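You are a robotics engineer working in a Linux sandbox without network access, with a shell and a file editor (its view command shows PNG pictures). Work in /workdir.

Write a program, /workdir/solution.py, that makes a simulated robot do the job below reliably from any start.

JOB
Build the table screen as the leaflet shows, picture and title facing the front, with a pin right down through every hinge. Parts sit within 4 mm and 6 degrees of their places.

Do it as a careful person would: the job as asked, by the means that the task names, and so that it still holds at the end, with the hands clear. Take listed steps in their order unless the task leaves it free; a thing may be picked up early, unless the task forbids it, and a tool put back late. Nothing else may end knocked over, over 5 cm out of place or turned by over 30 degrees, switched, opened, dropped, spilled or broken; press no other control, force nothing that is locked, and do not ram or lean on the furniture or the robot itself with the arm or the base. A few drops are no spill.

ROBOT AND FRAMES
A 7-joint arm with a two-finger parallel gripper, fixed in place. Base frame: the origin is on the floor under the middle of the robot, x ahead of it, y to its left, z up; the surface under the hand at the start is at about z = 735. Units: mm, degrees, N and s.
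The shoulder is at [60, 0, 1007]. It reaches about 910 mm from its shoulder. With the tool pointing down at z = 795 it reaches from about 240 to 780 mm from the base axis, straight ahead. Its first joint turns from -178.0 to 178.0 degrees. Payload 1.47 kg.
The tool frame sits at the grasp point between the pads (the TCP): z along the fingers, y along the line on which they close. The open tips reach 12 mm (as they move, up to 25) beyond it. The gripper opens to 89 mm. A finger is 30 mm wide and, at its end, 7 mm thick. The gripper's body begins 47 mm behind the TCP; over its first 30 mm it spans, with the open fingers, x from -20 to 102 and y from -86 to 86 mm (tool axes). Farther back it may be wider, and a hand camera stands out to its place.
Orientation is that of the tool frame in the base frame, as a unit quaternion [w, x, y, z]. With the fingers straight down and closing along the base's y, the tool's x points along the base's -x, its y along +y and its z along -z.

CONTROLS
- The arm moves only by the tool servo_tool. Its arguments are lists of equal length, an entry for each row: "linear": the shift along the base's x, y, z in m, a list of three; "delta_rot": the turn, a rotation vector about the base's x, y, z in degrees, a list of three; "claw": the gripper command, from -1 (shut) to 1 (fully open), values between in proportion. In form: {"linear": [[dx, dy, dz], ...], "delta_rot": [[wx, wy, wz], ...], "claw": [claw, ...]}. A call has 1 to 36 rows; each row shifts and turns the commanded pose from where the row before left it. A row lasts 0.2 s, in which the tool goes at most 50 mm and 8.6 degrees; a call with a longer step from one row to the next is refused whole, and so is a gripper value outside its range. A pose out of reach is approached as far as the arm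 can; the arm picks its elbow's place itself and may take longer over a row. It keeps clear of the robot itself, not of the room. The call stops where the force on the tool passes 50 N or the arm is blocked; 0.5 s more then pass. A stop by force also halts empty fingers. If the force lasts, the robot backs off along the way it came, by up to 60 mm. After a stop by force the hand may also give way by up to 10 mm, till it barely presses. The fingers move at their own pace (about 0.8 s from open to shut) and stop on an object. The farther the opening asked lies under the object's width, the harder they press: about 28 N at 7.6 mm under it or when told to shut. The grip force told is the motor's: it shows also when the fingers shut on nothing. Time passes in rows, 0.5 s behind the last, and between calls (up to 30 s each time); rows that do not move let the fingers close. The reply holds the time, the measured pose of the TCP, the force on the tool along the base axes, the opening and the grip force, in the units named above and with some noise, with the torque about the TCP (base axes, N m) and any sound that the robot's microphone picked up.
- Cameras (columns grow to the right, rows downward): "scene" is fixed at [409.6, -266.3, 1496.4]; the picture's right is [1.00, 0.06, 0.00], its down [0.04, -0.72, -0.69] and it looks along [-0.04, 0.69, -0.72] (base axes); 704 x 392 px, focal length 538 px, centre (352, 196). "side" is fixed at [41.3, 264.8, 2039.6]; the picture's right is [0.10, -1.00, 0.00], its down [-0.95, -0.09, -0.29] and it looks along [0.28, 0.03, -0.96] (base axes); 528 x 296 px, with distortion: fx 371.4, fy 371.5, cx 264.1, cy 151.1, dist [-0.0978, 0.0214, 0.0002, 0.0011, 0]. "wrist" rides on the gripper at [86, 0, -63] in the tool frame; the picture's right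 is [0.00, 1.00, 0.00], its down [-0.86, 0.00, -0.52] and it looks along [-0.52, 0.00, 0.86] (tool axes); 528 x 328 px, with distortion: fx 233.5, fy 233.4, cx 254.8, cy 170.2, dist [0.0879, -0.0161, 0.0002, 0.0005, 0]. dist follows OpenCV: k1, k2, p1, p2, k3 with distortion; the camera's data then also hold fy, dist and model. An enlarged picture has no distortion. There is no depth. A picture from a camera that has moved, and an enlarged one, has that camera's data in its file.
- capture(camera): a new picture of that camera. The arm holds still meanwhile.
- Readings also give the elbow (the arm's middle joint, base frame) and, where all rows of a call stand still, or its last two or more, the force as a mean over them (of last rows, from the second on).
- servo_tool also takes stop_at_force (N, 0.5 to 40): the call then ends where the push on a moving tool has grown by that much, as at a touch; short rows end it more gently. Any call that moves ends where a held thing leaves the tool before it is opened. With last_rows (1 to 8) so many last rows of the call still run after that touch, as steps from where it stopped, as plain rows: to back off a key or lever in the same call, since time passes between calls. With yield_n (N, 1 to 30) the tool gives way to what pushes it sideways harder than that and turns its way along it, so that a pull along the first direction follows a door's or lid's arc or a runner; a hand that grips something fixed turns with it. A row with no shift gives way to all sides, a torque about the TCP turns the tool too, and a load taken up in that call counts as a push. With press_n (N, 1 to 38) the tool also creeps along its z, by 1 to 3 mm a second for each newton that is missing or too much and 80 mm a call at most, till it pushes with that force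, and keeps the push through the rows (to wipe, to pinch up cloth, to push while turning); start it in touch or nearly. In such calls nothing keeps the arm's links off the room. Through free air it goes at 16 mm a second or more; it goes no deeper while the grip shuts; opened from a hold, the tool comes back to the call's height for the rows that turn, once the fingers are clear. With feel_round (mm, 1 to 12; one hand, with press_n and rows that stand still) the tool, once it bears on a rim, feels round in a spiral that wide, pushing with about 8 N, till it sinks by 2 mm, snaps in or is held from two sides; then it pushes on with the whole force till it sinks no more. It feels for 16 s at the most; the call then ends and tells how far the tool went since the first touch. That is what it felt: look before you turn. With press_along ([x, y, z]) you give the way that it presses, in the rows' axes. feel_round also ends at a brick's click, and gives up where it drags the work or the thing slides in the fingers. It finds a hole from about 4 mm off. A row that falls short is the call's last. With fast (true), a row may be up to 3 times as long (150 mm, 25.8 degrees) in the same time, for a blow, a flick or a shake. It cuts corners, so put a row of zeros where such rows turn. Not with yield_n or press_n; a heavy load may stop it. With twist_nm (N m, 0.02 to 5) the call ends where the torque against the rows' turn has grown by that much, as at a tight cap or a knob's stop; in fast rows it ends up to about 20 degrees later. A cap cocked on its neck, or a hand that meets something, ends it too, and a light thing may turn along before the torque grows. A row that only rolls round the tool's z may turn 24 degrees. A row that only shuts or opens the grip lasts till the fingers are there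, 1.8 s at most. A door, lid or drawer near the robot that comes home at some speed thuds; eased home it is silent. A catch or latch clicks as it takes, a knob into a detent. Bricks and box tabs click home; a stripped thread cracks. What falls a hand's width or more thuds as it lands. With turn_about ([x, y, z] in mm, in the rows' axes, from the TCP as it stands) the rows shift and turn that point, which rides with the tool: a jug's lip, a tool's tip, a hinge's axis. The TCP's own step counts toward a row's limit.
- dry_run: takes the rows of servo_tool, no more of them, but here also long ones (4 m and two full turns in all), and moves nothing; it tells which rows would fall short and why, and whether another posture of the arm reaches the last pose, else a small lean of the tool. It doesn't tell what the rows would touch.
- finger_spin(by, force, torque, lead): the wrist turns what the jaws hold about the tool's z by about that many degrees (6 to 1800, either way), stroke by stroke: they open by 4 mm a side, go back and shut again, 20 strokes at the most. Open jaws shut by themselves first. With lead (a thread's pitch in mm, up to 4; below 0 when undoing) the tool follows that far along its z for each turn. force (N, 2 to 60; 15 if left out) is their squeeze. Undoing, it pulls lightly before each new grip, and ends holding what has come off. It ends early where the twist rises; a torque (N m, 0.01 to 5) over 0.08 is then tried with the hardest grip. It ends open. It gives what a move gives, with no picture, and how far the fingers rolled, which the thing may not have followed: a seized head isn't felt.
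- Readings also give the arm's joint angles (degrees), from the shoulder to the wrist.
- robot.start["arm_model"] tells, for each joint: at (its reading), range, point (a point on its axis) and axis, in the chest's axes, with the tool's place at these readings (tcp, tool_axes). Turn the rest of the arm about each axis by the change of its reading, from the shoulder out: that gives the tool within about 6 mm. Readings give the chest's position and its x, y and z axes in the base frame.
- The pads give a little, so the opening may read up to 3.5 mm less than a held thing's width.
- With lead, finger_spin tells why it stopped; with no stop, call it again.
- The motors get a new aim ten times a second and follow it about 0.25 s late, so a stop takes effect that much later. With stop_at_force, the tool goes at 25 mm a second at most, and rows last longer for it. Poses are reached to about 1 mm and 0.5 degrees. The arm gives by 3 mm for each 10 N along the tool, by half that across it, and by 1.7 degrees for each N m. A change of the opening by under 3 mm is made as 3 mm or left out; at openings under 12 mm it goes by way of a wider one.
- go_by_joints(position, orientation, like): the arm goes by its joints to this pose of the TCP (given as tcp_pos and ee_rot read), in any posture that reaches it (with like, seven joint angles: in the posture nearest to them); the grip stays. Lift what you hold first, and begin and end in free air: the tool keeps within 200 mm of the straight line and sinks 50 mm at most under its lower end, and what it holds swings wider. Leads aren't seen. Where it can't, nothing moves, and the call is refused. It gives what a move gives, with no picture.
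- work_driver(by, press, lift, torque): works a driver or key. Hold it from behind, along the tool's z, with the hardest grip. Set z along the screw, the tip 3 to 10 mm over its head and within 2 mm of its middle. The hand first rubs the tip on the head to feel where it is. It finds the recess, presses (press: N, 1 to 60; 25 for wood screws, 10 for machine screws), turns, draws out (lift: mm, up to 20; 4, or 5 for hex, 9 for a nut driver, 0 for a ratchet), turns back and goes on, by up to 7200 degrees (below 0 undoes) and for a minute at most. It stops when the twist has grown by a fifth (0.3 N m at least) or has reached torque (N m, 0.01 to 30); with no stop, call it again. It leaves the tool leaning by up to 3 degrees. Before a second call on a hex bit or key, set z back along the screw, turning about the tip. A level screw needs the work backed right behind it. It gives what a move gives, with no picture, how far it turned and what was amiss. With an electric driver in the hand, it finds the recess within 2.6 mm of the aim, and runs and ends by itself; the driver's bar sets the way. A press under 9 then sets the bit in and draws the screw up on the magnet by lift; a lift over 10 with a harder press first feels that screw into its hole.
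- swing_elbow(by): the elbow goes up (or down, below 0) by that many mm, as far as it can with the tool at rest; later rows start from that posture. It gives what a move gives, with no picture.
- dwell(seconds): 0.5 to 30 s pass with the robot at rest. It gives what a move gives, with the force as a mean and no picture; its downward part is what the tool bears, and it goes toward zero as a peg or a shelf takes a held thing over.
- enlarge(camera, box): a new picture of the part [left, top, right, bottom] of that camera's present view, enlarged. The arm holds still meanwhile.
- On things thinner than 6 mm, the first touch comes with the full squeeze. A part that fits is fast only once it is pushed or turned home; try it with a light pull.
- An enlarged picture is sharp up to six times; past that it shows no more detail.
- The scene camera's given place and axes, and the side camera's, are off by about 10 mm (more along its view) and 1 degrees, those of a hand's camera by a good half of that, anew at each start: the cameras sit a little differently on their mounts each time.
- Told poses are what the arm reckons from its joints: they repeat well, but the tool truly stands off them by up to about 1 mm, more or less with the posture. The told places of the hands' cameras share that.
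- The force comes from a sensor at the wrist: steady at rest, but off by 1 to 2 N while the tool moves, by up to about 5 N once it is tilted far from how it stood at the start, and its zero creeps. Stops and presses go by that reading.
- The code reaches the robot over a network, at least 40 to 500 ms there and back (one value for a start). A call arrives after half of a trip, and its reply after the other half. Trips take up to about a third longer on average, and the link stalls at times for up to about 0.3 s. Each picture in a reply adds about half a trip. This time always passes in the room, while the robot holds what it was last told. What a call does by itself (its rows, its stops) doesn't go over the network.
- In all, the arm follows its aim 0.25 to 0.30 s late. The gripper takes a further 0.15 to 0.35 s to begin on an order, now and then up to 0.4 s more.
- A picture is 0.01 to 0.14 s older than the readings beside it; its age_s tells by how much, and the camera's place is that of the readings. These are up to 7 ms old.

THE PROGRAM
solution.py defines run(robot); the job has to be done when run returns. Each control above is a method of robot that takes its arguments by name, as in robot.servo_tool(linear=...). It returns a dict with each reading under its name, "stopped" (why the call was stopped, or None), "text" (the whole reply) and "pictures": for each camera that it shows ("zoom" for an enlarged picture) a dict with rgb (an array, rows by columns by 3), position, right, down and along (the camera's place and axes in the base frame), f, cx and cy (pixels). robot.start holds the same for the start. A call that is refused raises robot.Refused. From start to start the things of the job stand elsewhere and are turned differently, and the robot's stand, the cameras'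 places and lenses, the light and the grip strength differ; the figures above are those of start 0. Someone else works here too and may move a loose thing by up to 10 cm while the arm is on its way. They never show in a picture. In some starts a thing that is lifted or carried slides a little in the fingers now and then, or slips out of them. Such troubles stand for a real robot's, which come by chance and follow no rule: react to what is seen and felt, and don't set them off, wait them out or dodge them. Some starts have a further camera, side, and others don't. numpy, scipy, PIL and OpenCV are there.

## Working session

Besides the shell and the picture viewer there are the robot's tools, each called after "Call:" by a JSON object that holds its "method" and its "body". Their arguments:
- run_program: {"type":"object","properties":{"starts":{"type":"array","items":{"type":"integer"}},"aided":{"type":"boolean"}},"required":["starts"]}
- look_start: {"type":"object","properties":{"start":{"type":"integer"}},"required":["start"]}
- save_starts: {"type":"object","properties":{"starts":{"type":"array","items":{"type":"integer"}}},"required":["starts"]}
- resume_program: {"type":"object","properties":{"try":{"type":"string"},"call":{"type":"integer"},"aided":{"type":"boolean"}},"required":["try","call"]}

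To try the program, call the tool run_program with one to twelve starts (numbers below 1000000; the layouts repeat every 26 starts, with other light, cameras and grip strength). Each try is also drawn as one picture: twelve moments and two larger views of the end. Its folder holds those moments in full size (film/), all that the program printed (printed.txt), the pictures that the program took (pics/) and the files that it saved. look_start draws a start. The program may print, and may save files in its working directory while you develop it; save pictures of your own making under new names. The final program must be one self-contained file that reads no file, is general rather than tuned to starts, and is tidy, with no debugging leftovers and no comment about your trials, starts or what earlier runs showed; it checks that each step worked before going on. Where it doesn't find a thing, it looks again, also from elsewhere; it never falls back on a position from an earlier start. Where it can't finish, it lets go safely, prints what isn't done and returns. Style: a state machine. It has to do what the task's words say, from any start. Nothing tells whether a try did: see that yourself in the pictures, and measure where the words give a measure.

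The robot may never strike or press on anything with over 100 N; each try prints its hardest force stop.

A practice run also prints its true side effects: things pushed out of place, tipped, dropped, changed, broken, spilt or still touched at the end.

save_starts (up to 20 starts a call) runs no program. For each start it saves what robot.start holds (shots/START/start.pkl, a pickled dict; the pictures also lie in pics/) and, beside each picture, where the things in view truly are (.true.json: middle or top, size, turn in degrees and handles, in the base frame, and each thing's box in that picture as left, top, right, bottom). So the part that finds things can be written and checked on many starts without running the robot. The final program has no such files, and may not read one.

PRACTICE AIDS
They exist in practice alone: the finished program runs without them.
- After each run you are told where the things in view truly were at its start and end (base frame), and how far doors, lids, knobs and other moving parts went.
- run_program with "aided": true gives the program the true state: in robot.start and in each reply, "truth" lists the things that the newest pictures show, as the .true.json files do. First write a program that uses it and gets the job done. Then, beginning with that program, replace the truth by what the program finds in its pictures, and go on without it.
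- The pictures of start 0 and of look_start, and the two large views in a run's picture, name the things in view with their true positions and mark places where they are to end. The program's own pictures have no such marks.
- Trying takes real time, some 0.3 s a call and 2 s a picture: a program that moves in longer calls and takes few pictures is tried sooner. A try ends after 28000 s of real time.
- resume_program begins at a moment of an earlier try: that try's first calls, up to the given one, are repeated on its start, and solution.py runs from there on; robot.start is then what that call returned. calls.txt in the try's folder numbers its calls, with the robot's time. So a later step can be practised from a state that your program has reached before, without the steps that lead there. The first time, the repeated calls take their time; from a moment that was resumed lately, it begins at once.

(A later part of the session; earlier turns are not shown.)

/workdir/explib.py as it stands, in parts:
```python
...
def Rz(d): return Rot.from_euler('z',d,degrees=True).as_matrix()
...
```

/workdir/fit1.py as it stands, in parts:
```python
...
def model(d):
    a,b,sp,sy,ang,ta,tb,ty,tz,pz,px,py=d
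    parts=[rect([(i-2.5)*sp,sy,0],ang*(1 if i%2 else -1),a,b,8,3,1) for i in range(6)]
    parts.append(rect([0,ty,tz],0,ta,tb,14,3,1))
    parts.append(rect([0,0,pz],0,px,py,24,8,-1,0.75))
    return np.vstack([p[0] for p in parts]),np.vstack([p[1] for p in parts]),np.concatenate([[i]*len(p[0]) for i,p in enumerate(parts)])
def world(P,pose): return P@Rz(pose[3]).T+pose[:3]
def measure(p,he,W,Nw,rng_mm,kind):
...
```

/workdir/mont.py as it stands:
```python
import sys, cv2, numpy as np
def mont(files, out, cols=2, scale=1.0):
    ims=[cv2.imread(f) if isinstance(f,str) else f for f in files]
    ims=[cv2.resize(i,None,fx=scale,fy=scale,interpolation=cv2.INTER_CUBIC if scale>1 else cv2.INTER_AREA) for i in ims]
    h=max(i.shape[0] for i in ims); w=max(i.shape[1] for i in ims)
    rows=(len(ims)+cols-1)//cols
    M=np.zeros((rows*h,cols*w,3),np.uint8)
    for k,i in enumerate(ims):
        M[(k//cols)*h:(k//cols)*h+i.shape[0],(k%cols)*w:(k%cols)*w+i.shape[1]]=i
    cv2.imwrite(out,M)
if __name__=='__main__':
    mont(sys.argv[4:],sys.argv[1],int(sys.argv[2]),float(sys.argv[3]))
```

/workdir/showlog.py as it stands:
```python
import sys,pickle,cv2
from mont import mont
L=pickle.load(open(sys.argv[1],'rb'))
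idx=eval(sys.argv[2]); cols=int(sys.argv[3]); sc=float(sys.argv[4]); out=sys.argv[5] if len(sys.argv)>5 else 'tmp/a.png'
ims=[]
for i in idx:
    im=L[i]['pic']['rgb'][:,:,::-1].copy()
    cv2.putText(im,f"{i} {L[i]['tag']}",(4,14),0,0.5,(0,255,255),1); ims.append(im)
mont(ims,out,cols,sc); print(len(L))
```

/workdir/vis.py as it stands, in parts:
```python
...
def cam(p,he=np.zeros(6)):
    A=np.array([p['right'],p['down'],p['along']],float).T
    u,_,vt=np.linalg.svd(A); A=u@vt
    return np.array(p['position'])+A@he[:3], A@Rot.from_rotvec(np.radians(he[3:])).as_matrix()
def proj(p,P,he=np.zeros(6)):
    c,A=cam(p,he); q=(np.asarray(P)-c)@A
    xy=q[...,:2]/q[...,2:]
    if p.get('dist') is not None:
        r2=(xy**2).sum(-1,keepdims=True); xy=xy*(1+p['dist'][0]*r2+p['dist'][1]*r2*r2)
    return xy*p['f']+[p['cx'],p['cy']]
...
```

Call:
{"method": "run_program", "body": {"starts": [0], "aided": true}}

```text
start 0: the program ran to its end; ended at 241 s after 179 calls; force stops 0; side effects: none; picture: runs/008_start0/film.png
truly, at the start (base frame, mm): purple screen leaf middle [563.0, 130.0, 803.0], turned -45.0 degrees; blue screen leaf middle [210.0, 603.0, 803.0], turned -45.0 degrees; teal screen leaf middle [680.0, 133.0, 803.0], turned -45.0 degrees; green screen leaf middle [334.0, 607.0, 803.0], turned -45.0 degrees; orange screen leaf middle [206.0, 486.0, 803.0], turned -45.0 degrees; red screen leaf middle [677.0, 263.0, 803.0], turned -45.0 degrees; hinge pin middle [268.0, 392.0, 797.0], turned -45.0 degrees; hinge pin middle [295.0, 366.0, 797.0], turned -45.0 degrees; hinge pin middle [322.0, 339.0, 797.0], turned -45.0 degrees; hinge pin middle [349.0, 312.0, 797.0], turned -45.0 degrees; hinge pin middle [375.0, 285.0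, 797.0], turned -45.0 degrees; title plate middle [461.0, 211.0, 759.0], turned -45.0 degrees; screen board middle [450.0, 377.0, 782.0], turned -45.0 degrees; slate plinth middle [489.0, 416.0, 762.0], turned -45.0 degrees; screen leaflet middle [665.0, 590.0, 868.0], turned -50.0 degrees
truly, at the end (base frame, mm): purple screen leaf middle [406.0, 509.0, 821.0], turned -70.0 degrees; blue screen leaf middle [583.0, 435.0, 803.0], turned 165.0 degrees; teal screen leaf middle [479.0, 444.0, 821.0], turned -70.0 degrees; green screen leaf middle [515.0, 403.0, 821.0], turned -20.0 degrees; orange screen leaf middle [206.0, 487.0, 803.0], turned -45.0 degrees; red screen leaf middle [677.0, 263.0, 803.0], turned -45.0 degrees; hinge pin middle [295.0, 366.0, 797.0], turned -45.0 degrees; hinge pin middle [489.0, 417.0, 845.0], turned -46.0 degrees; hinge pin middle [469.0, 470.0, 844.0], turned -45.0 degrees; hinge pin middle [476.0, 537.0, 752.0], turned -163.0 degrees; title plate middle [461.0, 211.0, 759.0], turned -45.0 degrees; slate plinth middle [489.0, 416.0, 762.0], turned -45.0 degrees; screen board middle [450.0, 377.0, 782.0], turned -45.0 degrees; screen leaflet middle [665.0, 590.0, 868.0], turned -50.0 degrees
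, 0.1] [0.04, -0.03, 0.01] 70.5
gap 30 30.0 0.1 [-0.2, -0.2, -0.3] [0.02, -0.03, 0.0] 73.0
gap 0 4.8 26.8 [-0.1, 0.4, 0.0] [0.02, -0.1, 0.0] 80.3
  down [453.9, 475.2, 895.0] [6.0, -8.8, 24.2] [-0.32, 0.24, 0.18] 93.8 ['t: 93.8', 'tcp_pos: [453.9, 475.2, 895.0]']
gap 25 24.9 0.1 [-0.5, -0.6, 0.2] [0.07, -0.08, -0.01] 96.0
gap 30 30.0 0.1 [-0.3, 0.0, -0.1] [-0.01, -0.04, 0.0] 98.5
gap 0 4.8 26.9 [0.0, -0.2, 0.2] [0.05, -0.04, -0.01] 106.8
  down [480.6, 442.0, 879.9] [-2.0, 0.0, 6.0] [-0.05, 0.04, -0.02] 120.7 ['t: 120.7', 'tcp_pos: [480.6, 442.0, 879.9]']
gap 25 24.9 0.1 [-0.4, -0.2, 0.1] [0.02, -0.06, 0.0] 122.8
gap 30 30.0 0.0 [-0.1, 0.0, -0.1] [-0.01, -0.03, 0.0] 125.3
gap 0 4.8 27.0 [0.1, 0.1, -0.3] [0.09, -0.13, 0.01] 132.6
  down [516.4, 405.8, 880.7] [-0.5, -0.4, 0.4] [0.04, -0.06, 0.0] 146.3 ['t: 146.3', 'tcp_pos: [516.4, 405.8, 880.7]']
gap 25 24.9 0.0 [-0.3, -0.5, 0.2] [0.07, -0.03, 0.0] 147.9
gap 30 30.0 0.1 [-0.5, -0.1, 0.0] [0.01, -0.07, -0.01] 150.4
gap 0 14.8 27.9 [-0.3, -0.1, 0.0] [0.05, -0.08, 0.01] 157.9
  down [416.9, 487.9, 943.0] [-0.4, -0.3, -0.8] [0.04, -0.05, 0.0] 169.6 ['t: 169.6', 'tcp_pos: [416.9, 487.9, 943.0]']
  down [417.6, 488.2, 928.6] [-0.2, 0.2, 0.1] [-0.02, 0.0, -0.01] 172.6 ['t: 172.6', 'tcp_pos: [417.6, 488.2, 928.6]']
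gap 30 29.6 0.1 [-0.3, -0.2, 0.1] [0.02, -0.05, 0.0] 174.2
gap 30 29.6 0.0 [0.1, 0.2, -0.3] [-0.04, 0.01, 0.0] 176.3
gap 0 15.2 28.0 [0.2, 0.2, 0.4] [0.03, -0.05, -0.01] 183.6
  down [469.5, 467.5, 943.7] [-0.2, 0.0, -0.3] [0.0, -0.03, -0.01] 196.7 ['t: 196.7', 'tcp_pos: [469.5, 467.5, 943.7]']
  down [469.6, 468.5, 904.3] [0.3, 0.4, 0.9] [-0.07, 0.06, 0.0] 202.4 ['t: 202.4', 'tcp_pos: [469.6, 468.5, 904.3]']
gap 30 29.6 0.1 [-0.3, 0.2, 0.0] [-0.04, -0.05, -0.01] 203.9
gap 30 29.6 0.1 [-0.1, 0.0, -0.3] [-0.01, -0.01, 0.0] 206.2
gap 0 15.2 27.7 [0.8, 0.3, -0.1] [-0.02, 0.08, -0.01] 213.7
  down [489.1, 415.2, 943.6] [-0.3, -0.2, -0.1] [0.02, -0.04, 0.0] 225.3 ['t: 225.3', 'tcp_pos: [489.1, 415.2, 943.6]']
  down [489.4, 416.2, 903.3] [-0.3, 0.4, 0.5] [-0.03, -0.04, 0.0] 230.8 ['t: 230.8', 'tcp_pos: [489.4, 416.2, 903.3]']
gap 30 29.6 0.1 [-0.1, 0.2, 0.3] [-0.03, -0.02, 0.0] 232.3
gap 76 75.6 0.1 [0.1, -0.5, -0.3] [0.07, 0.02, -0.01] 235.0
tool z [ 0.1830127   0.1830127  -0.96592583] x [-0.6830127  -0.6830127  -0.25881905]
[94.0, -31.5, -59.7, 129.8, -29.8, 55.3, -175.4] None [-0.70660172 -0.92990642  0.8       ]
[156.4, -29.7, -103.2, 111.7, -38.9, 51.1, -155.0] None [-0.45634919 -1.15634919  0.7       ]
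```

```bash
cd /workdir && python3 showlog.py runs/008_start0/log.pkl "[14,16,17,18,19,20,21,24,25]" 3 1; grep down runs/008_start0/printed.txt | head -2;  python3 mont.py tmp/b.png 3 0.75 runs/008_start0/film/0[3-6]*.png runs/008_start0/film/1*.png; ls runs/008_start0/film
```

```text
47
  down [408.6, 513.8, 880.1] [-1.0, -1.2, 5.9] [-0.22, 0.03, -0.01] 68.4 ['t: 68.4', 'tcp_pos: [408.6, 513.8, 880.1]']
  down [453.9, 475.2, 895.0] [6.0, -8.8, 24.2] [-0.32, 0.24, 0.18] 93.8 ['t: 93.8', 'tcp_pos: [453.9, 475.2, 895.0]']
00_0s.png
01_18s.png
02_35s.png
03_52s.png
04_68s.png
05_86s.png
06_113s.png
07_136s.png
08_164s.png
09_197s.png
10_231s.png
11_241s.png
```

View /workdir/tmp/a.png

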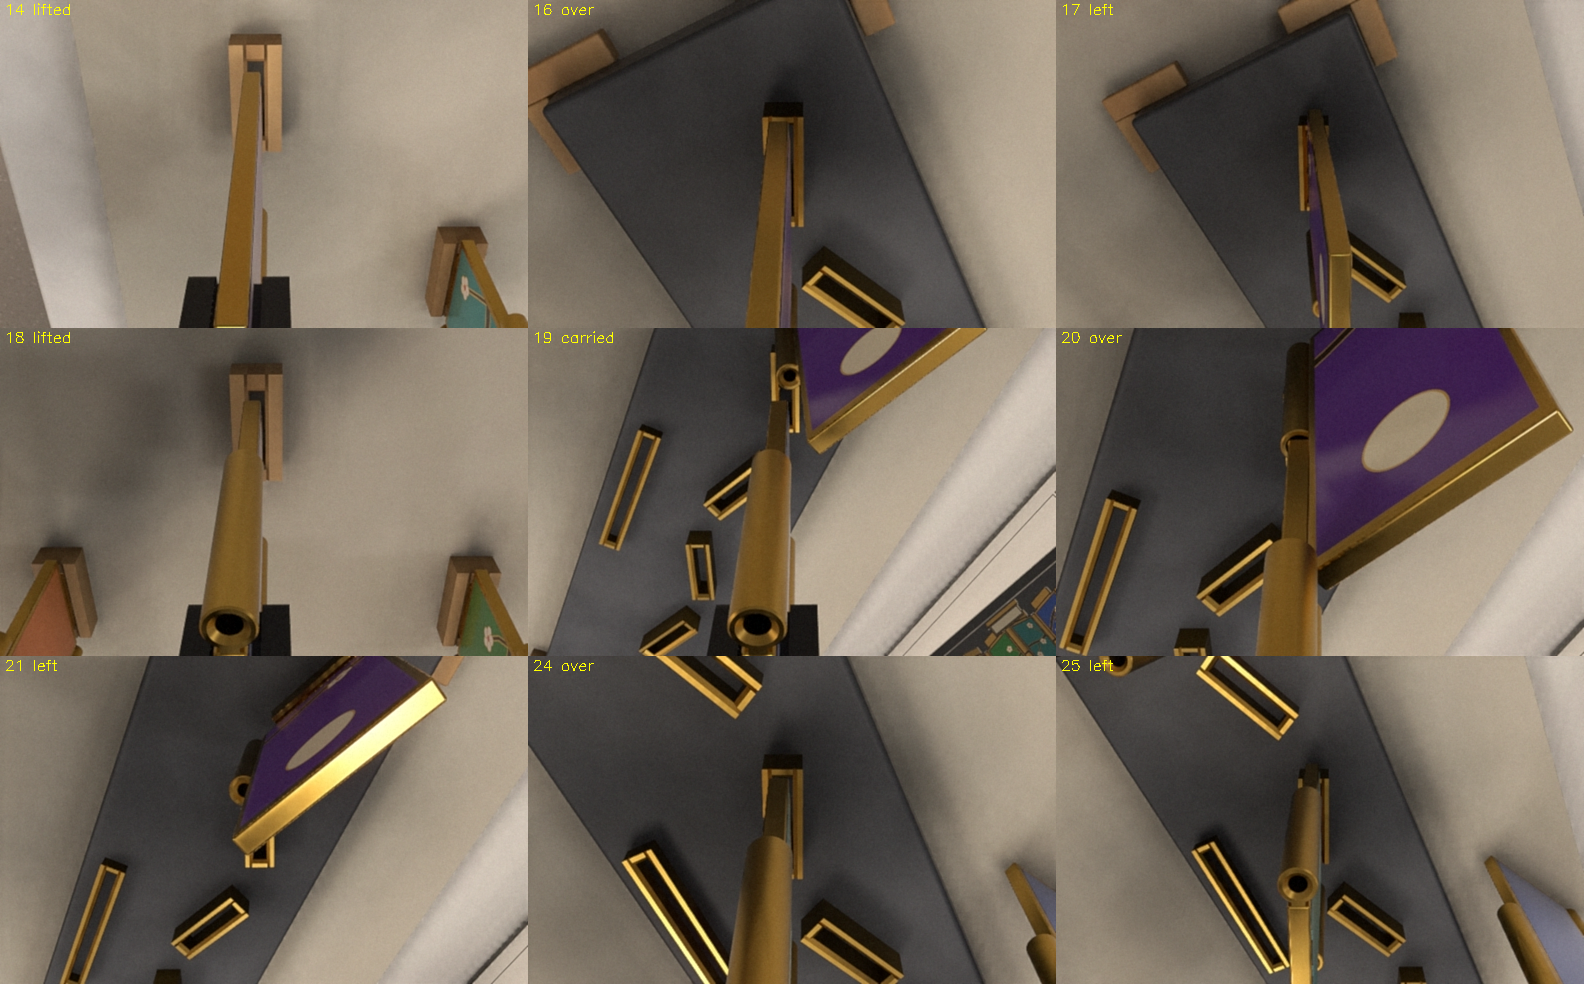

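```bash
cd /workdir && cat > fit2.py <<'EOF'
exec(open('fit1.py').read().split('def unpack')[0])
he,pose=pickle.load(open('tmp/he0.pkl','rb'))
LL=pickle.load(open('runs/008_start0/log.pkl','rb'))[:14]
d=np.array([17.1,5.64,50.72,12,25,33.1,5.09,-33,-5,-13,169.7,45.8]); P,N,kind=model(d); W=world(P,pose)
s,c=0.5175,np.sqrt(1-0.5175**2)
Mn=np.array([[0,1,0],[-c,0,-s],[-s,0,c]]).T
out=[]
for l in LL:
    p=l['pic']; v=np.zeros(6)
    for rng in (2,1,0.7):
        M=measure(p,he+v,W,N@Rz(pose[3]).T,rng,kind)
        v=least_squares(lambda v:np.r_[(((proj(p,W,he+v)-M[0])*M[1]).sum(1))[M[2]],v[3:]*1000],v,loss='soft_l1',f_scale=0.5).x
    _,A=cam(p); R=A@Mn.T; tc=p['position']-R@[86.3,0,-62.8]; true=tc+A@v[:3]
    out.append(np.r_[tc-true,l['tcp']-true,l['after']-true,l['cmd']-true])
    print(np.round(out[-1],2))
print(np.round(np.std(out,0),2))
EOF
python3 fit2.py;  python3 showlog.py runs/008_start0/log.pkl "[35,36,37,38,39,45]" 3 0.9
```

```text
[-0.09 -0.01 -0.36 -0.01 -0.43  0.09 -0.01 -0.43  0.19  0.34 -0.72  0.4 ]
[ 0.05  0.11 -0.27  0.13 -0.43 -0.1   0.03 -0.33 -0.1   0.24 -0.42 -0.15]
[ 0.05  0.14 -0.14  0.03 -0.67  0.09  0.03 -0.67 -0.01  0.34 -0.19 -0.18]
[ 0.3   0.04  0.21 -0.02 -0.59 -0.13  0.28 -0.59  0.17  0.05 -0.25  0.58]
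[ 0.12  0.06  0.05 -0.01 -0.67 -0.3  -0.01 -0.67 -0.2  -0.16 -0.43  0.04]
[-0.02 -0.25 -0.01  0.21 -0.66 -0.03  0.01 -0.36 -0.03 -0.36 -0.16  0.47]
[-0.06 -0.1  -0.21  0.12 -0.63 -0.05  0.12 -0.63 -0.05  0.25 -0.27 -0.18]
[ 0.01  0.08 -0.13 -0.   -0.73  0.03 -0.1  -0.63 -0.07 -0.07 -0.78 -0.34]
[-0.06  0.11 -0.32  0.12 -0.61 -0.17  0.12 -0.61 -0.17  0.03 -0.54 -0.23]
[-0.03  0.14 -0.27  0.05 -0.49 -0.22  0.05 -0.39 -0.32 -0.29 -0.52  0.15]
[ 0.13 -0.03 -0.16  0.11 -0.55 -0.21  0.11 -0.55 -0.21 -0.41 -0.18 -0.5 ]
[ 0.04  0.12 -0.13 -0.08 -0.61 -0.27 -0.18 -0.61 -0.37 -0.2  -0.7   0.07]
[-0.08 -0.08 -0.19 -0.09 -0.71 -0.03 -0.19 -0.71 -0.03 -0.4  -0.19  0.07]
[ 0.   -0.09 -0.08  0.08 -0.53 -0.12 -0.02 -0.63 -0.22  0.17 -0.56 -0.06]
[0.1  0.11 0.15 0.08 0.09 0.12 0.12 0.12 0.16 0.26 0.21 0.3 ]
47
```

View /workdir/tmp/a.png

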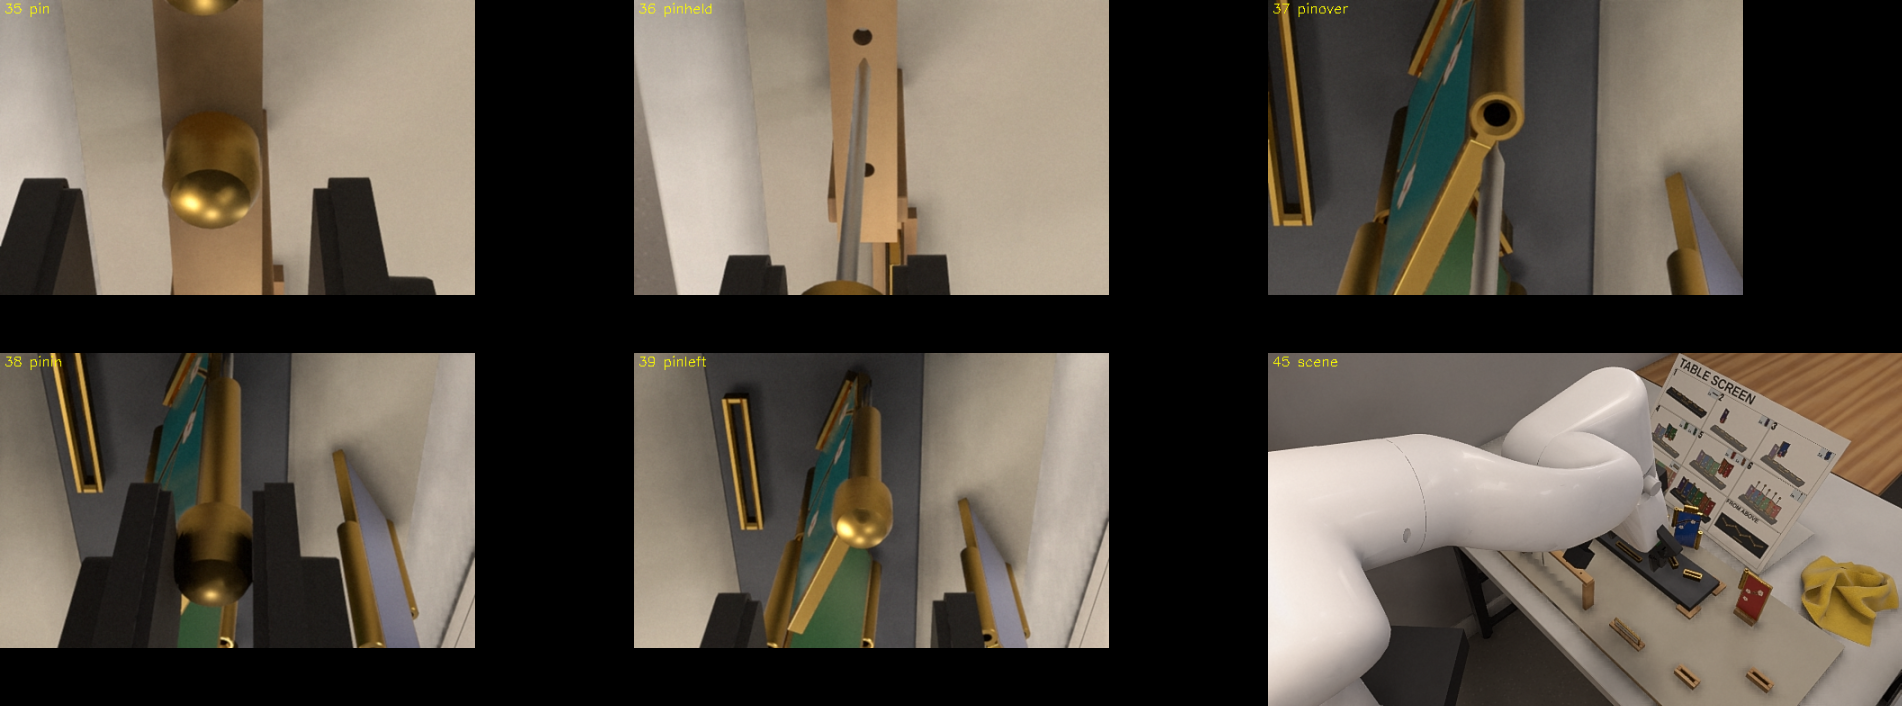

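```bash
cd /workdir && cat > base_aided.py <<'EOF'
import numpy as np, cv2, pickle, time
from scipy.spatial.transform import Rotation as Rot
def Rz(d): return Rot.from_euler('z',d,degrees=True).as_matrix()
def Ry(d): return Rot.from_euler('y',d,degrees=True).as_matrix()
def rv(R): return Rot.from_matrix(R).as_rotvec(degrees=True)
def tool_axes(yaw,lean=0): return Rz(yaw)@np.diag([1.,-1,-1])@Ry(-lean)
def wrap(a): return (a+180)%360-180
class Arm:
    def __init__(s,robot):
        s.r=robot; s.log=[]; s.take(robot.start); s.claw=1.0
        s.cp,s.cR=s.p,s.R
        h=np.degrees(np.arctan2(s.R[1,0],s.R[0,0])); g=s.radial(s.p)-s.last['joint angles'][6]
        s.yaw=g+wrap(h-g); s.lean=0
        w=robot.start['pictures']['wrist']; s.w=w
        s.M=s.R.T@np.array([w['right'],w['down'],w['along']]).T; s.m=s.R.T@(np.array(w['position'])-s.p)
    def radial(s,p): return np.degrees(np.arctan2(p[1],p[0]-60))
    def take(s,r):
        s.last=r; s.p=np.array(r['tcp_pos']); q=r['ee_rot']; s.R=Rot.from_quat([q[1],q[2],q[3],q[0]]).as_matrix(); s.F=np.array(r['contact_force']); s.gapv=r['finger_gap']
    def move(s,p,yaw=None,lean=None,step=40,hold=1,ease=True,**kw):
        p=np.array(p,float)
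        if yaw is None: yaw=s.yaw
        if lean is None: lean=s.lean
        n=max(1,int(np.ceil(max(np.linalg.norm(p-s.cp)/step,np.hypot(yaw-s.yaw,lean-s.lean)/8)*(1.5 if ease else 1))))
        u=np.arange(1,n+1)/n
        if ease: u=u*u*(3-2*u)
        P=[s.cp]+[s.cp+(p-s.cp)*t for t in u]; Rs=[s.cR]+[tool_axes(s.yaw+(yaw-s.yaw)*t,s.lean+(lean-s.lean)*t) for t in u]
        lin=[list((P[i+1]-P[i])/1000) for i in range(n)]+[[0,0,0]]*hold; rot=[list(rv(Rs[i+1]@Rs[i].T)) for i in range(n)]+[[0,0,0]]*hold
        for k in range(0,len(lin),36):
            s.take(s.r.servo_tool(linear=lin[k:k+36],delta_rot=rot[k:k+36],claw=[s.claw]*len(lin[k:k+36]),**kw))
            if s.last['stopped']: break
        s.yaw,s.lean=yaw,lean
        e=np.linalg.norm(s.p-p); er=np.linalg.norm(rv(s.R@Rs[-1].T))
        if s.last['stopped'] or e>3 or er>2:
            print('   STOP/short',s.last['t'],round(e,1),round(er,1),(s.last['stopped'] or '')[:70],s.F,s.last['joint angles']); s.cp,s.cR=s.p,s.R
        elif kw: s.cp,s.cR=p,Rs[-1]
        else: s.cp=p+0.5*(s.p-p); s.cR=Rot.from_rotvec(0.5*rv(s.R@Rs[-1].T),degrees=True).as_matrix()@Rs[-1]
        extra=[l for l in s.last['text'].split('\n') if l.split(':')[0] not in ('t','tcp_pos','ee_rot','contact_force','moment','finger_gap','gripper_force','joint angles','elbow',"joints allow a turn about the tool's z of",'chest position','chest axes') and not l.startswith('stopped') and 'mean' not in l]
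        if extra: print('   TEXT',s.last['t'],extra)
        return s.last['stopped']
    def wind(s,yaw,p): r=s.radial(p); return r+wrap(yaw-r)
    def go(s,p,yaw,lean=0,z=930,step=40,wind=True):
        if wind: yaw=s.wind(yaw,p)
        if s.cp[2]<z-1: s.move([s.cp[0],s.cp[1],z],hold=0,step=step)
        s.move([p[0],p[1],max(p[2],z)],yaw,lean,step=step)
        if p[2]<z: s.move(p,step=step)
    def grip(s,g):
        s.claw=g/44.4-1
        s.take(s.r.servo_tool(linear=[[0,0,0]]*2,delta_rot=[[0,0,0]]*2,claw=[s.claw]*2))
    def snap(s,tag,P=None,mag=1):
        if P is None: box=[0,0,528,328]
        else:
            q=(s.R@s.M).T@(P-s.p-s.R@s.m); u,v=q[:2]/q[2]*s.w['f']+[s.w['cx'],s.w['cy']]; w,h=264/mag,164/mag
            u=np.clip(u,w,528-w); v=np.clip(v,h,328-h); box=[int(round(x)) for x in (u-w,v-h,u+w,v+h)]
        if P is None: r=s.r.capture(camera='wrist'); pic=r['pictures']['wrist']
        else: r=s.r.enlarge(camera='wrist',box=box); pic=r['pictures']['zoom']
        s.log.append(dict(tag=tag,pic=pic,tcp=s.p,q=s.last['ee_rot'],gap=s.gapv,truth=r.get('truth'),t=s.last['t']))
        return r.get('truth')
    def scene(s,tag,P):
        p=s.r.start['pictures']['scene']; q=np.array([p['right'],p['down'],p['along']])@(P-p['position']); u=np.clip(p['cx']+p['f']*q[0]/q[2],70,634); v=np.clip(p['cy']+p['f']*q[1]/q[2],40,352)
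        r=s.r.enlarge(camera='scene',box=[int(u-70),int(v-39),int(u+70),int(v+39)])
        s.log.append(dict(tag=tag,pic=r['pictures']['zoom'],tcp=s.p,q=s.last['ee_rot'],gap=s.gapv,truth=r.get('truth'),t=s.last['t']))
    def view(s,P,yaw,lean,dist,z=930):
        R=tool_axes(yaw,lean); s.go(P-R@(s.m+dist*s.M[:,2]),yaw,lean,z)
    def tool(s,v): return s.p+s.R@np.array(v,float)
def run(robot):
    a=Arm(robot)
    try: job(robot,a)
    finally: pickle.dump(dict(start={k:v for k,v in robot.start.items()},log=a.log),open('log.pkl','wb'))
def job(robot,a):
    T=robot.start['truth']; tp=[t for t in T if t['name']=='title plate'][0]; by=tp['yaw']; B=Rz(by)
    est=[np.array(t['centre'][:2])-(B@[x,y,0])[:2] for n,x,y in (('title',125,-110),('blue',-330,-10),('teal',335,-10),('green',-245,80),('orange',-250,-95),('purple',254.6,-95),('red',240.4,80)) for t in T if t['name'].startswith(n)]
    O=np.r_[np.mean(est,0),747.]; print('board',O)
    b=lambda x,y,z:O+B@np.array([x,y,z],float)
    P=b(0,55,30)
    for yaw,lean,d in ((225,0,400),(180,-25,300),(180,10,260),(90,-25,300),(0,10,260),(0,-25,300),(-45,0,400)):
        a.view(P,by+yaw,lean,d); a.snap('cal',P,d/200)
        if d==400: a.snap('wide')
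    for x in (230,-230):
        for yaw in ((-35,205) if x>0 else (215,-25)):
            a.view(b(x,-20,40),by+yaw,0,380); a.snap('survey')
    def state(tr,name): return [(t['centre'],t['yaw'],t['tilt']) for t in tr or [] if t['name'].startswith(name)]
    for i,(name,x,y) in enumerate((('purple',250,-95),('blue',-330,-10),('teal',335,-10),('green',-245,80),('orange',-250,-95),('red',245,80))):
        side=180 if name=='red' else 0
        a.grip(30)
        C=b(x,y,62)
        a.view(C,by+90,-5,230); a.snap(name+' back',C,2)
        a.view(C,by+(215 if side else -35),0,230); tr=a.snap(name+' front',C,2)
        s0=state(tr,name); 
        if not s0 or np.linalg.norm(np.array(s0[0][0][:2])-C[:2])>7: print('MOVED',name,s0); continue
        a.go(b(x,y,150),by+side); a.move(b(x,y,115),step=10); a.grip(0); f0=a.F
        a.snap(name+' grasp',a.tool([25,0,45]),2.4)
        a.move(a.cp+[0,0,25],step=8); w=a.F-f0
        ang=25 if i%2 else -25; S=b((i-2.5)*50.75,67,132); off=B@Rz(ang)@[6,0,0]
        a.go(S+off+[0,0,60],by+side+ang,z=1010,step=30); a.move(S+off+[0,0,19],step=10)
        tr=a.snap(name+' hover',a.tool([25,0,45]),2.4); s1=state(tr,name)
        rel=np.round(a.R.T@(np.array(s1[0][0])-a.p),1) if s1 else None
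        print(name,'t',a.last['t'],'weight',np.round(w,1),'gap',a.gapv,'in hand',rel,s1)
        if a.gapv<2: print('LOST',name); a.grip(30); a.move(a.cp+[0,0,150]); a.snap('lost'); a.scene('lost',S); continue
        if abs(rel[2]-59)>1.6 or s1[0][2]>1: a.scene(name+' slid',a.tool([0,0,50]))
        a.move(S+[0,0,18],step=3); f0=a.F
        a.move(S-[0,0,1.5],step=1.2,ease=False,hold=0,stop_at_force=8); print('    in',np.round(a.R.T@(a.p-S),1),np.round(a.F-f0,1))
        a.move([a.cp[0],a.cp[1],a.p[2]+0.3],hold=2); print('    rest',np.round(a.R.T@(a.p-S),1),np.round(a.R.T@(a.F-f0),1),a.last['moment'])
        a.grip(24); a.move(a.cp+[0,0,40],step=15)
        C=b((i-2.5)*50.75,67,79); a.view(C,by+ang+(215 if side else -35),0,230); tr=a.snap(name+' placed',C,2); print('    placed',state(tr,name))
    for j in range(5):
        x=12-38*j; a.grip(32); H=b(-101.5+50.75*j,55.2 if j%2==0 else 78.8,129)
        a.go(H+[0,0,75],by); a.snap('bore',H,4)
        a.go(b(x,-118,160),by); a.snap('pin',b(x,-118,88),4); a.move(b(x,-118,109),step=10); a.grip(0); a.snap('pin grasp',a.tool([0,0,55]),3)
        a.move(a.cp+[0,0,90],step=15)
        a.go(H+[0,0,106+10],by,z=1010,step=30); tr=a.snap('pin hover',a.tool([0,0,55]),3)
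        rel=[np.round(a.R.T@(np.array(s[0])-a.p),1).tolist()+[s[2]] for s in state(tr,'hinge') if np.linalg.norm(np.array(s[0])-a.p)<90]
        print('pin',j,'t',a.last['t'],'gap',a.gapv,'in hand',rel)
        if a.gapv<2: print('LOST pin'); a.grip(30); a.move(a.cp+[0,0,100]); a.snap('lost'); a.scene('lost',H); continue
        if rel and (abs(rel[0][2]-59.5)>1.6 or rel[0][3]>1): a.scene('pin slid',a.tool([0,0,50]))
        f0=a.F; a.move(H+[0,0,25],step=2.6,ease=False,hold=0,stop_at_force=8); print('    in',np.round(a.R.T@(a.p-H),1),np.round(a.F-f0,1))
        a.grip(30); a.move(a.cp+[0,0,50],step=15); a.snap('pin placed',H,3)
    a.grip(76); C=b(125,-110,18)
    a.view(C,by-45,0,230); a.snap('title',C,3.5)
    a.view(C,by-90,0,230); a.snap('title',C,3.5)
    R=tool_axes(by-90,15); G=b(125,-110,14.5)-R@[0,0,20]
    a.go(G+[0,0,50],by-90,15); a.move(G,step=5,stop_at_force=8); a.grip(0); a.snap('title grasp',a.tool([0,0,20]),1.2); a.scene('title grasp',C); f0=a.F
    a.move(a.cp+[0,0,25],step=8)
    S=G+B@[-125,132,17]
    a.go(S+B@[0,-25,30],by-90,15,z=900,step=30,wind=False) if 0 else None
    a.move([a.cp[0],a.cp[1],890],step=25); Q=S+B@[0,-10,0]; a.move([Q[0],Q[1],890],step=25); a.move(S+[0,0,14],step=6,ease=False,stop_at_force=8)
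    tr=a.snap('title hover',a.tool([0,0,20]),1.2); a.scene('title hover',S); print('title','gap',a.gapv,state(tr,'title'),a.last['joint angles'],a.last['elbow'])
    if a.gapv<2: print('LOST title')
    f0=a.F; a.move(S-[0,0,1.5],step=1.2,ease=False,hold=0,stop_at_force=8); print('    in',np.round(B.T@(a.p-S),1),np.round(a.F-f0,1))
    a.grip(76); a.move(a.cp+B@[0,-10,110],step=15); a.snap('title placed',b(0,22,30),3)
    a.move(a.cp+[0,0,100],lean=0); tr=a.snap('end',b(0,55,80),1.3)
    print('END',[(t['name'][:6],np.round(B.T@(np.array(t['centre'])-O)).tolist(),t['yaw']-by,t['tilt']) for t in tr if t['name'][:5] not in('scree','slate')])
EOF
cp base_aided.py solution.py
```

```text
(no output)
```

Call:
{"method": "run_program", "body": {"starts": [1], "aided": true}}

```text
start 1: the program ran to its end; ended at 514 s after 292 calls; force stops 0; side effects: none; picture: runs/009_start1/film.png
truly, at the start (base frame, mm): purple screen leaf middle [563.0, 130.0, 803.0], turned -45.0 degrees; blue screen leaf middle [210.0, 603.0, 803.0], turned -45.0 degrees; teal screen leaf middle [680.0, 133.0, 803.0], turned -45.0 degrees; green screen leaf middle [334.0, 607.0, 803.0], turned -45.0 degrees; orange screen leaf middle [206.0, 486.0, 803.0], turned -45.0 degrees; red screen leaf middle [677.0, 263.0, 803.0], turned -45.0 degrees; hinge pin middle [268.0, 392.0, 797.0], turned -45.0 degrees; hinge pin middle [295.0, 366.0, 797.0], turned -45.0 degrees; hinge pin middle [322.0, 339.0, 797.0], turned -45.0 degrees; hinge pin middle [349.0, 312.0, 797.0], turned -45.0 degrees; hinge pin middle [375.0, 285.0, 797.0], turned -45.0 degrees; title plate middle [461.0, 211.0, 759.0], turned -45.0 degrees
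truly, at the end (base frame, mm): purple screen leaf middle [409.0, 510.0, 821.0], turned -70.0 degrees; blue screen leaf middle [444.0, 478.0, 821.0], turned -20.0 degrees; teal screen leaf middle [480.0, 442.0, 821.0], turned -70.0 degrees; green screen leaf middle [516.0, 406.0, 821.0], turned -20.0 degrees; orange screen leaf middle [552.0, 371.0, 821.0], turned -69.0 degrees; red screen leaf middle [582.0, 332.0, 821.0], turned -20.0 degrees; hinge pin middle [562.0, 345.0, 845.0], turned -46.0 degrees; hinge pin middle [542.0, 398.0, 845.0], turned -44.0 degrees; hinge pin middle [490.0, 416.0, 845.0], turned -45.0 degrees; hinge pin middle [470.0, 469.0, 845.0], turned -45.0 degrees; hinge pin middle [418.0, 487.0, 845.0], turned -49.0 degrees; title plate middle [466.0, 392.0, 777.0], turned -45.0 degrees; slate plinth middle [489.0, 416.0, 762.0], turned -45.0 degrees; screen board middle [450.0, 377.0, 782.0], turned -45.0 degrees; screen leaflet middle [690.0, 572.0, 868.0], turned -49.0 degrees
1.2] [-0.3 -0.4  3.3]
    rest [ 0.1 -0.  -1.7] [ 0.2 -0.2 -0.1] [0.01, 0.06, 0.01]
    placed [([516.0, 406.0, 821.0], -20.0, 0)]
orange t 261.4 weight [ 0.1 -0.1 -1.3] gap 4.8 in hand [ 0.  -0.3 59. ] [([554.0, 365.0, 839.0], -70.0, 0)]
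    in [ 0.3 -0.3 -0.9] [-0.3 -0.3  2.7]
    rest [ 0.4  0.1 -2.5] [-0.1  0.1 -0.2] [-0.01, -0.01, 0.0]
    placed [([551.0, 370.0, 821.0], -70.0, 0)]
red t 303.8 weight [ 0.1 -0.5 -1. ] gap 4.8 in hand [ 3.9 -0.2 59.9] [([590.0, 334.0, 838.0], -20.0, 0)]
   STOP/short 309.3 3.0 0.4  [-1.3 -0.5  4.4] [41.2, 35.5, -11.9, 82.5, 7.8, 63.1, -132.4]
    in [-0.2  0.5 -1.5] [-1.7 -0.7  5.7]
    rest [ 0.2  0.2 -1.4] [ 1.4 -1.6 -5.8] [-0.12, 0.16, -0.02]
   STOP/short 314.2 3.8 0.4  [ 0.2  0.  -0.1] [40.9, 32.8, -11.7, 80.7, 7.0, 66.8, -131.5]
    placed [([582.0, 332.0, 821.0], -20.0, 4)]
pin 0 t 344.5 gap 14.7 in hand [[0.8, -0.1, 59.3, 0]]
   STOP/short 352.3 3.1 0.2  [-0.4 -0.6  3. ] [83.6, 35.2, -39.5, 86.9, 23.6, 66.3, 84.8]
    in [  0.1  -0.7 -28. ] [-0.6 -0.7  3.3]
pin 1 t 373.4 gap 14.7 in hand [[-0.2, 0.4, 59.0, 0]]
    in [  0.2  -0.4 -27.6] [ 0.3 -0.3  3. ]
pin 2 t 402.0 gap 14.7 in hand [[0.2, 0.1, 60.0, 0]]
   STOP/short 409.8 3.1 0.1  [-0.3  0.   3.3] [79.9, 36.7, -47.3, 88.7, 28.4, 67.3, 72.0]
    in [ -0.2  -0.1 -28.1] [-0.5  0.   3.6]
pin 3 t 431.4 gap 14.7 in hand [[-0.2, -0.5, 58.7, 0]]
    in [  0.6  -0.8 -27.7] [-0.1 -0.3  4.2]
pin 4 t 462.3 gap 14.7 in hand [[-0.1, 0.1, 58.7, 0]]
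   STOP/short 469.9 3.1 0.1  [-0.5 -0.2  4.2] [72.8, 42.0, -53.8, 85.1, 35.0, 70.6, 59.5]
    in [  0.1  -0.6 -28.1] [-0.6 -0.5  4.3]
   STOP/short 473.4 3.0 0.1  [ 0.   0.2 -0.2] [72.1, 39.3, -54.6, 80.6, 32.1, 76.3, 61.3]
title gap 60.0 [([466.0, 392.0, 790.0], -45.0, 0)] [103.5, 44.5, -64.3, 116.8, 64.0, 41.9, 137.2] [54.0, 226.9, 1200.0]
   STOP/short 508.0 2.8 0.2 stopped in row 13: the force on the tool changed by as much as was ask [0.1 0.  0.4] [102.5, 46.1, -63.0, 116.5, 66.2, 41.4, 136.0]
    in [0.1 0.2 1.3] [-0.4  0.   0.8]
END [('purple', [-123.0, 65.0, 74.0], -25.0, 0), ('blue s', [-76.0, 67.0, 74.0], 25.0, 0), ('teal s', [-25.0, 67.0, 74.0], -25.0, 0), ('green ', [26.0, 67.0, 74.0], 25.0, 0), ('orange', [76.0, 68.0, 74.0], -24.0, 0), ('red sc', [125.0, 61.0, 74.0], 25.0, 5), ('hinge ', [102.0, 56.0, 98.0], -1.0, 0), ('hinge ', [50.0, 80.0, 98.0], 1.0, 0), ('hinge ', [0.0, 56.0, 98.0], 0.0, 0), ('hinge ', [-51.0, 79.0, 98.0], 0.0, 0), ('hinge ', [-101.0, 55.0, 98.0], -4.0, 0), ('title ', [0.0, 22.0, 30.0], 0.0, 0)]
```

```bash
cd /workdir && python3 - <<'EOF'
s=open('base_aided.py').read()
s=s.replace("if s.last['stopped'] or e>3 or er>2:","if s.last['stopped'] or e>5 or er>2:")
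s=s.replace("a.move(S-[0,0,1.5],step=1.2,ease=False,hold=0,stop_at_force=8); print('    in',np.round(a.R.T@(a.p-S),1),np.round(a.F-f0,1))\n        a.move([a.cp[0],a.cp[1],a.p[2]+0.3],hold=2)","a.move(S-[0,0,0.5],step=1.2,ease=False,hold=0,stop_at_force=8); print('    in',np.round(a.R.T@(a.p-S),1),np.round(a.F-f0,1))\n        a.move([a.p[0],a.p[1],a.p[2]+0.5],hold=2)")
s=s.replace("H+[0,0,25]","H+[0,0,26.5]")
s=s.replace("    try: job(robot,a)\n","    import sys; out=sys.stdout; sys.stdout=open('notes.txt','w')\n    try: job(robot,a)\n").replace("    finally: pickle","    finally: sys.stdout.close(); sys.stdout=out; pickle")
open('base_aided.py','w').write(s)
EOF
cp base_aided.py solution.py; python3 showlog.py runs/009_start1/log.pkl "[0,1,2,4,8,9,10,11,12]" 3 1
```

```text
Traceback (most recent call last):
  File "/workdir/showlog.py", line 7, in <module>
    im=L[i]['pic']['rgb'][:,:,::-1].copy()
       ~^^^
KeyError: 0
```

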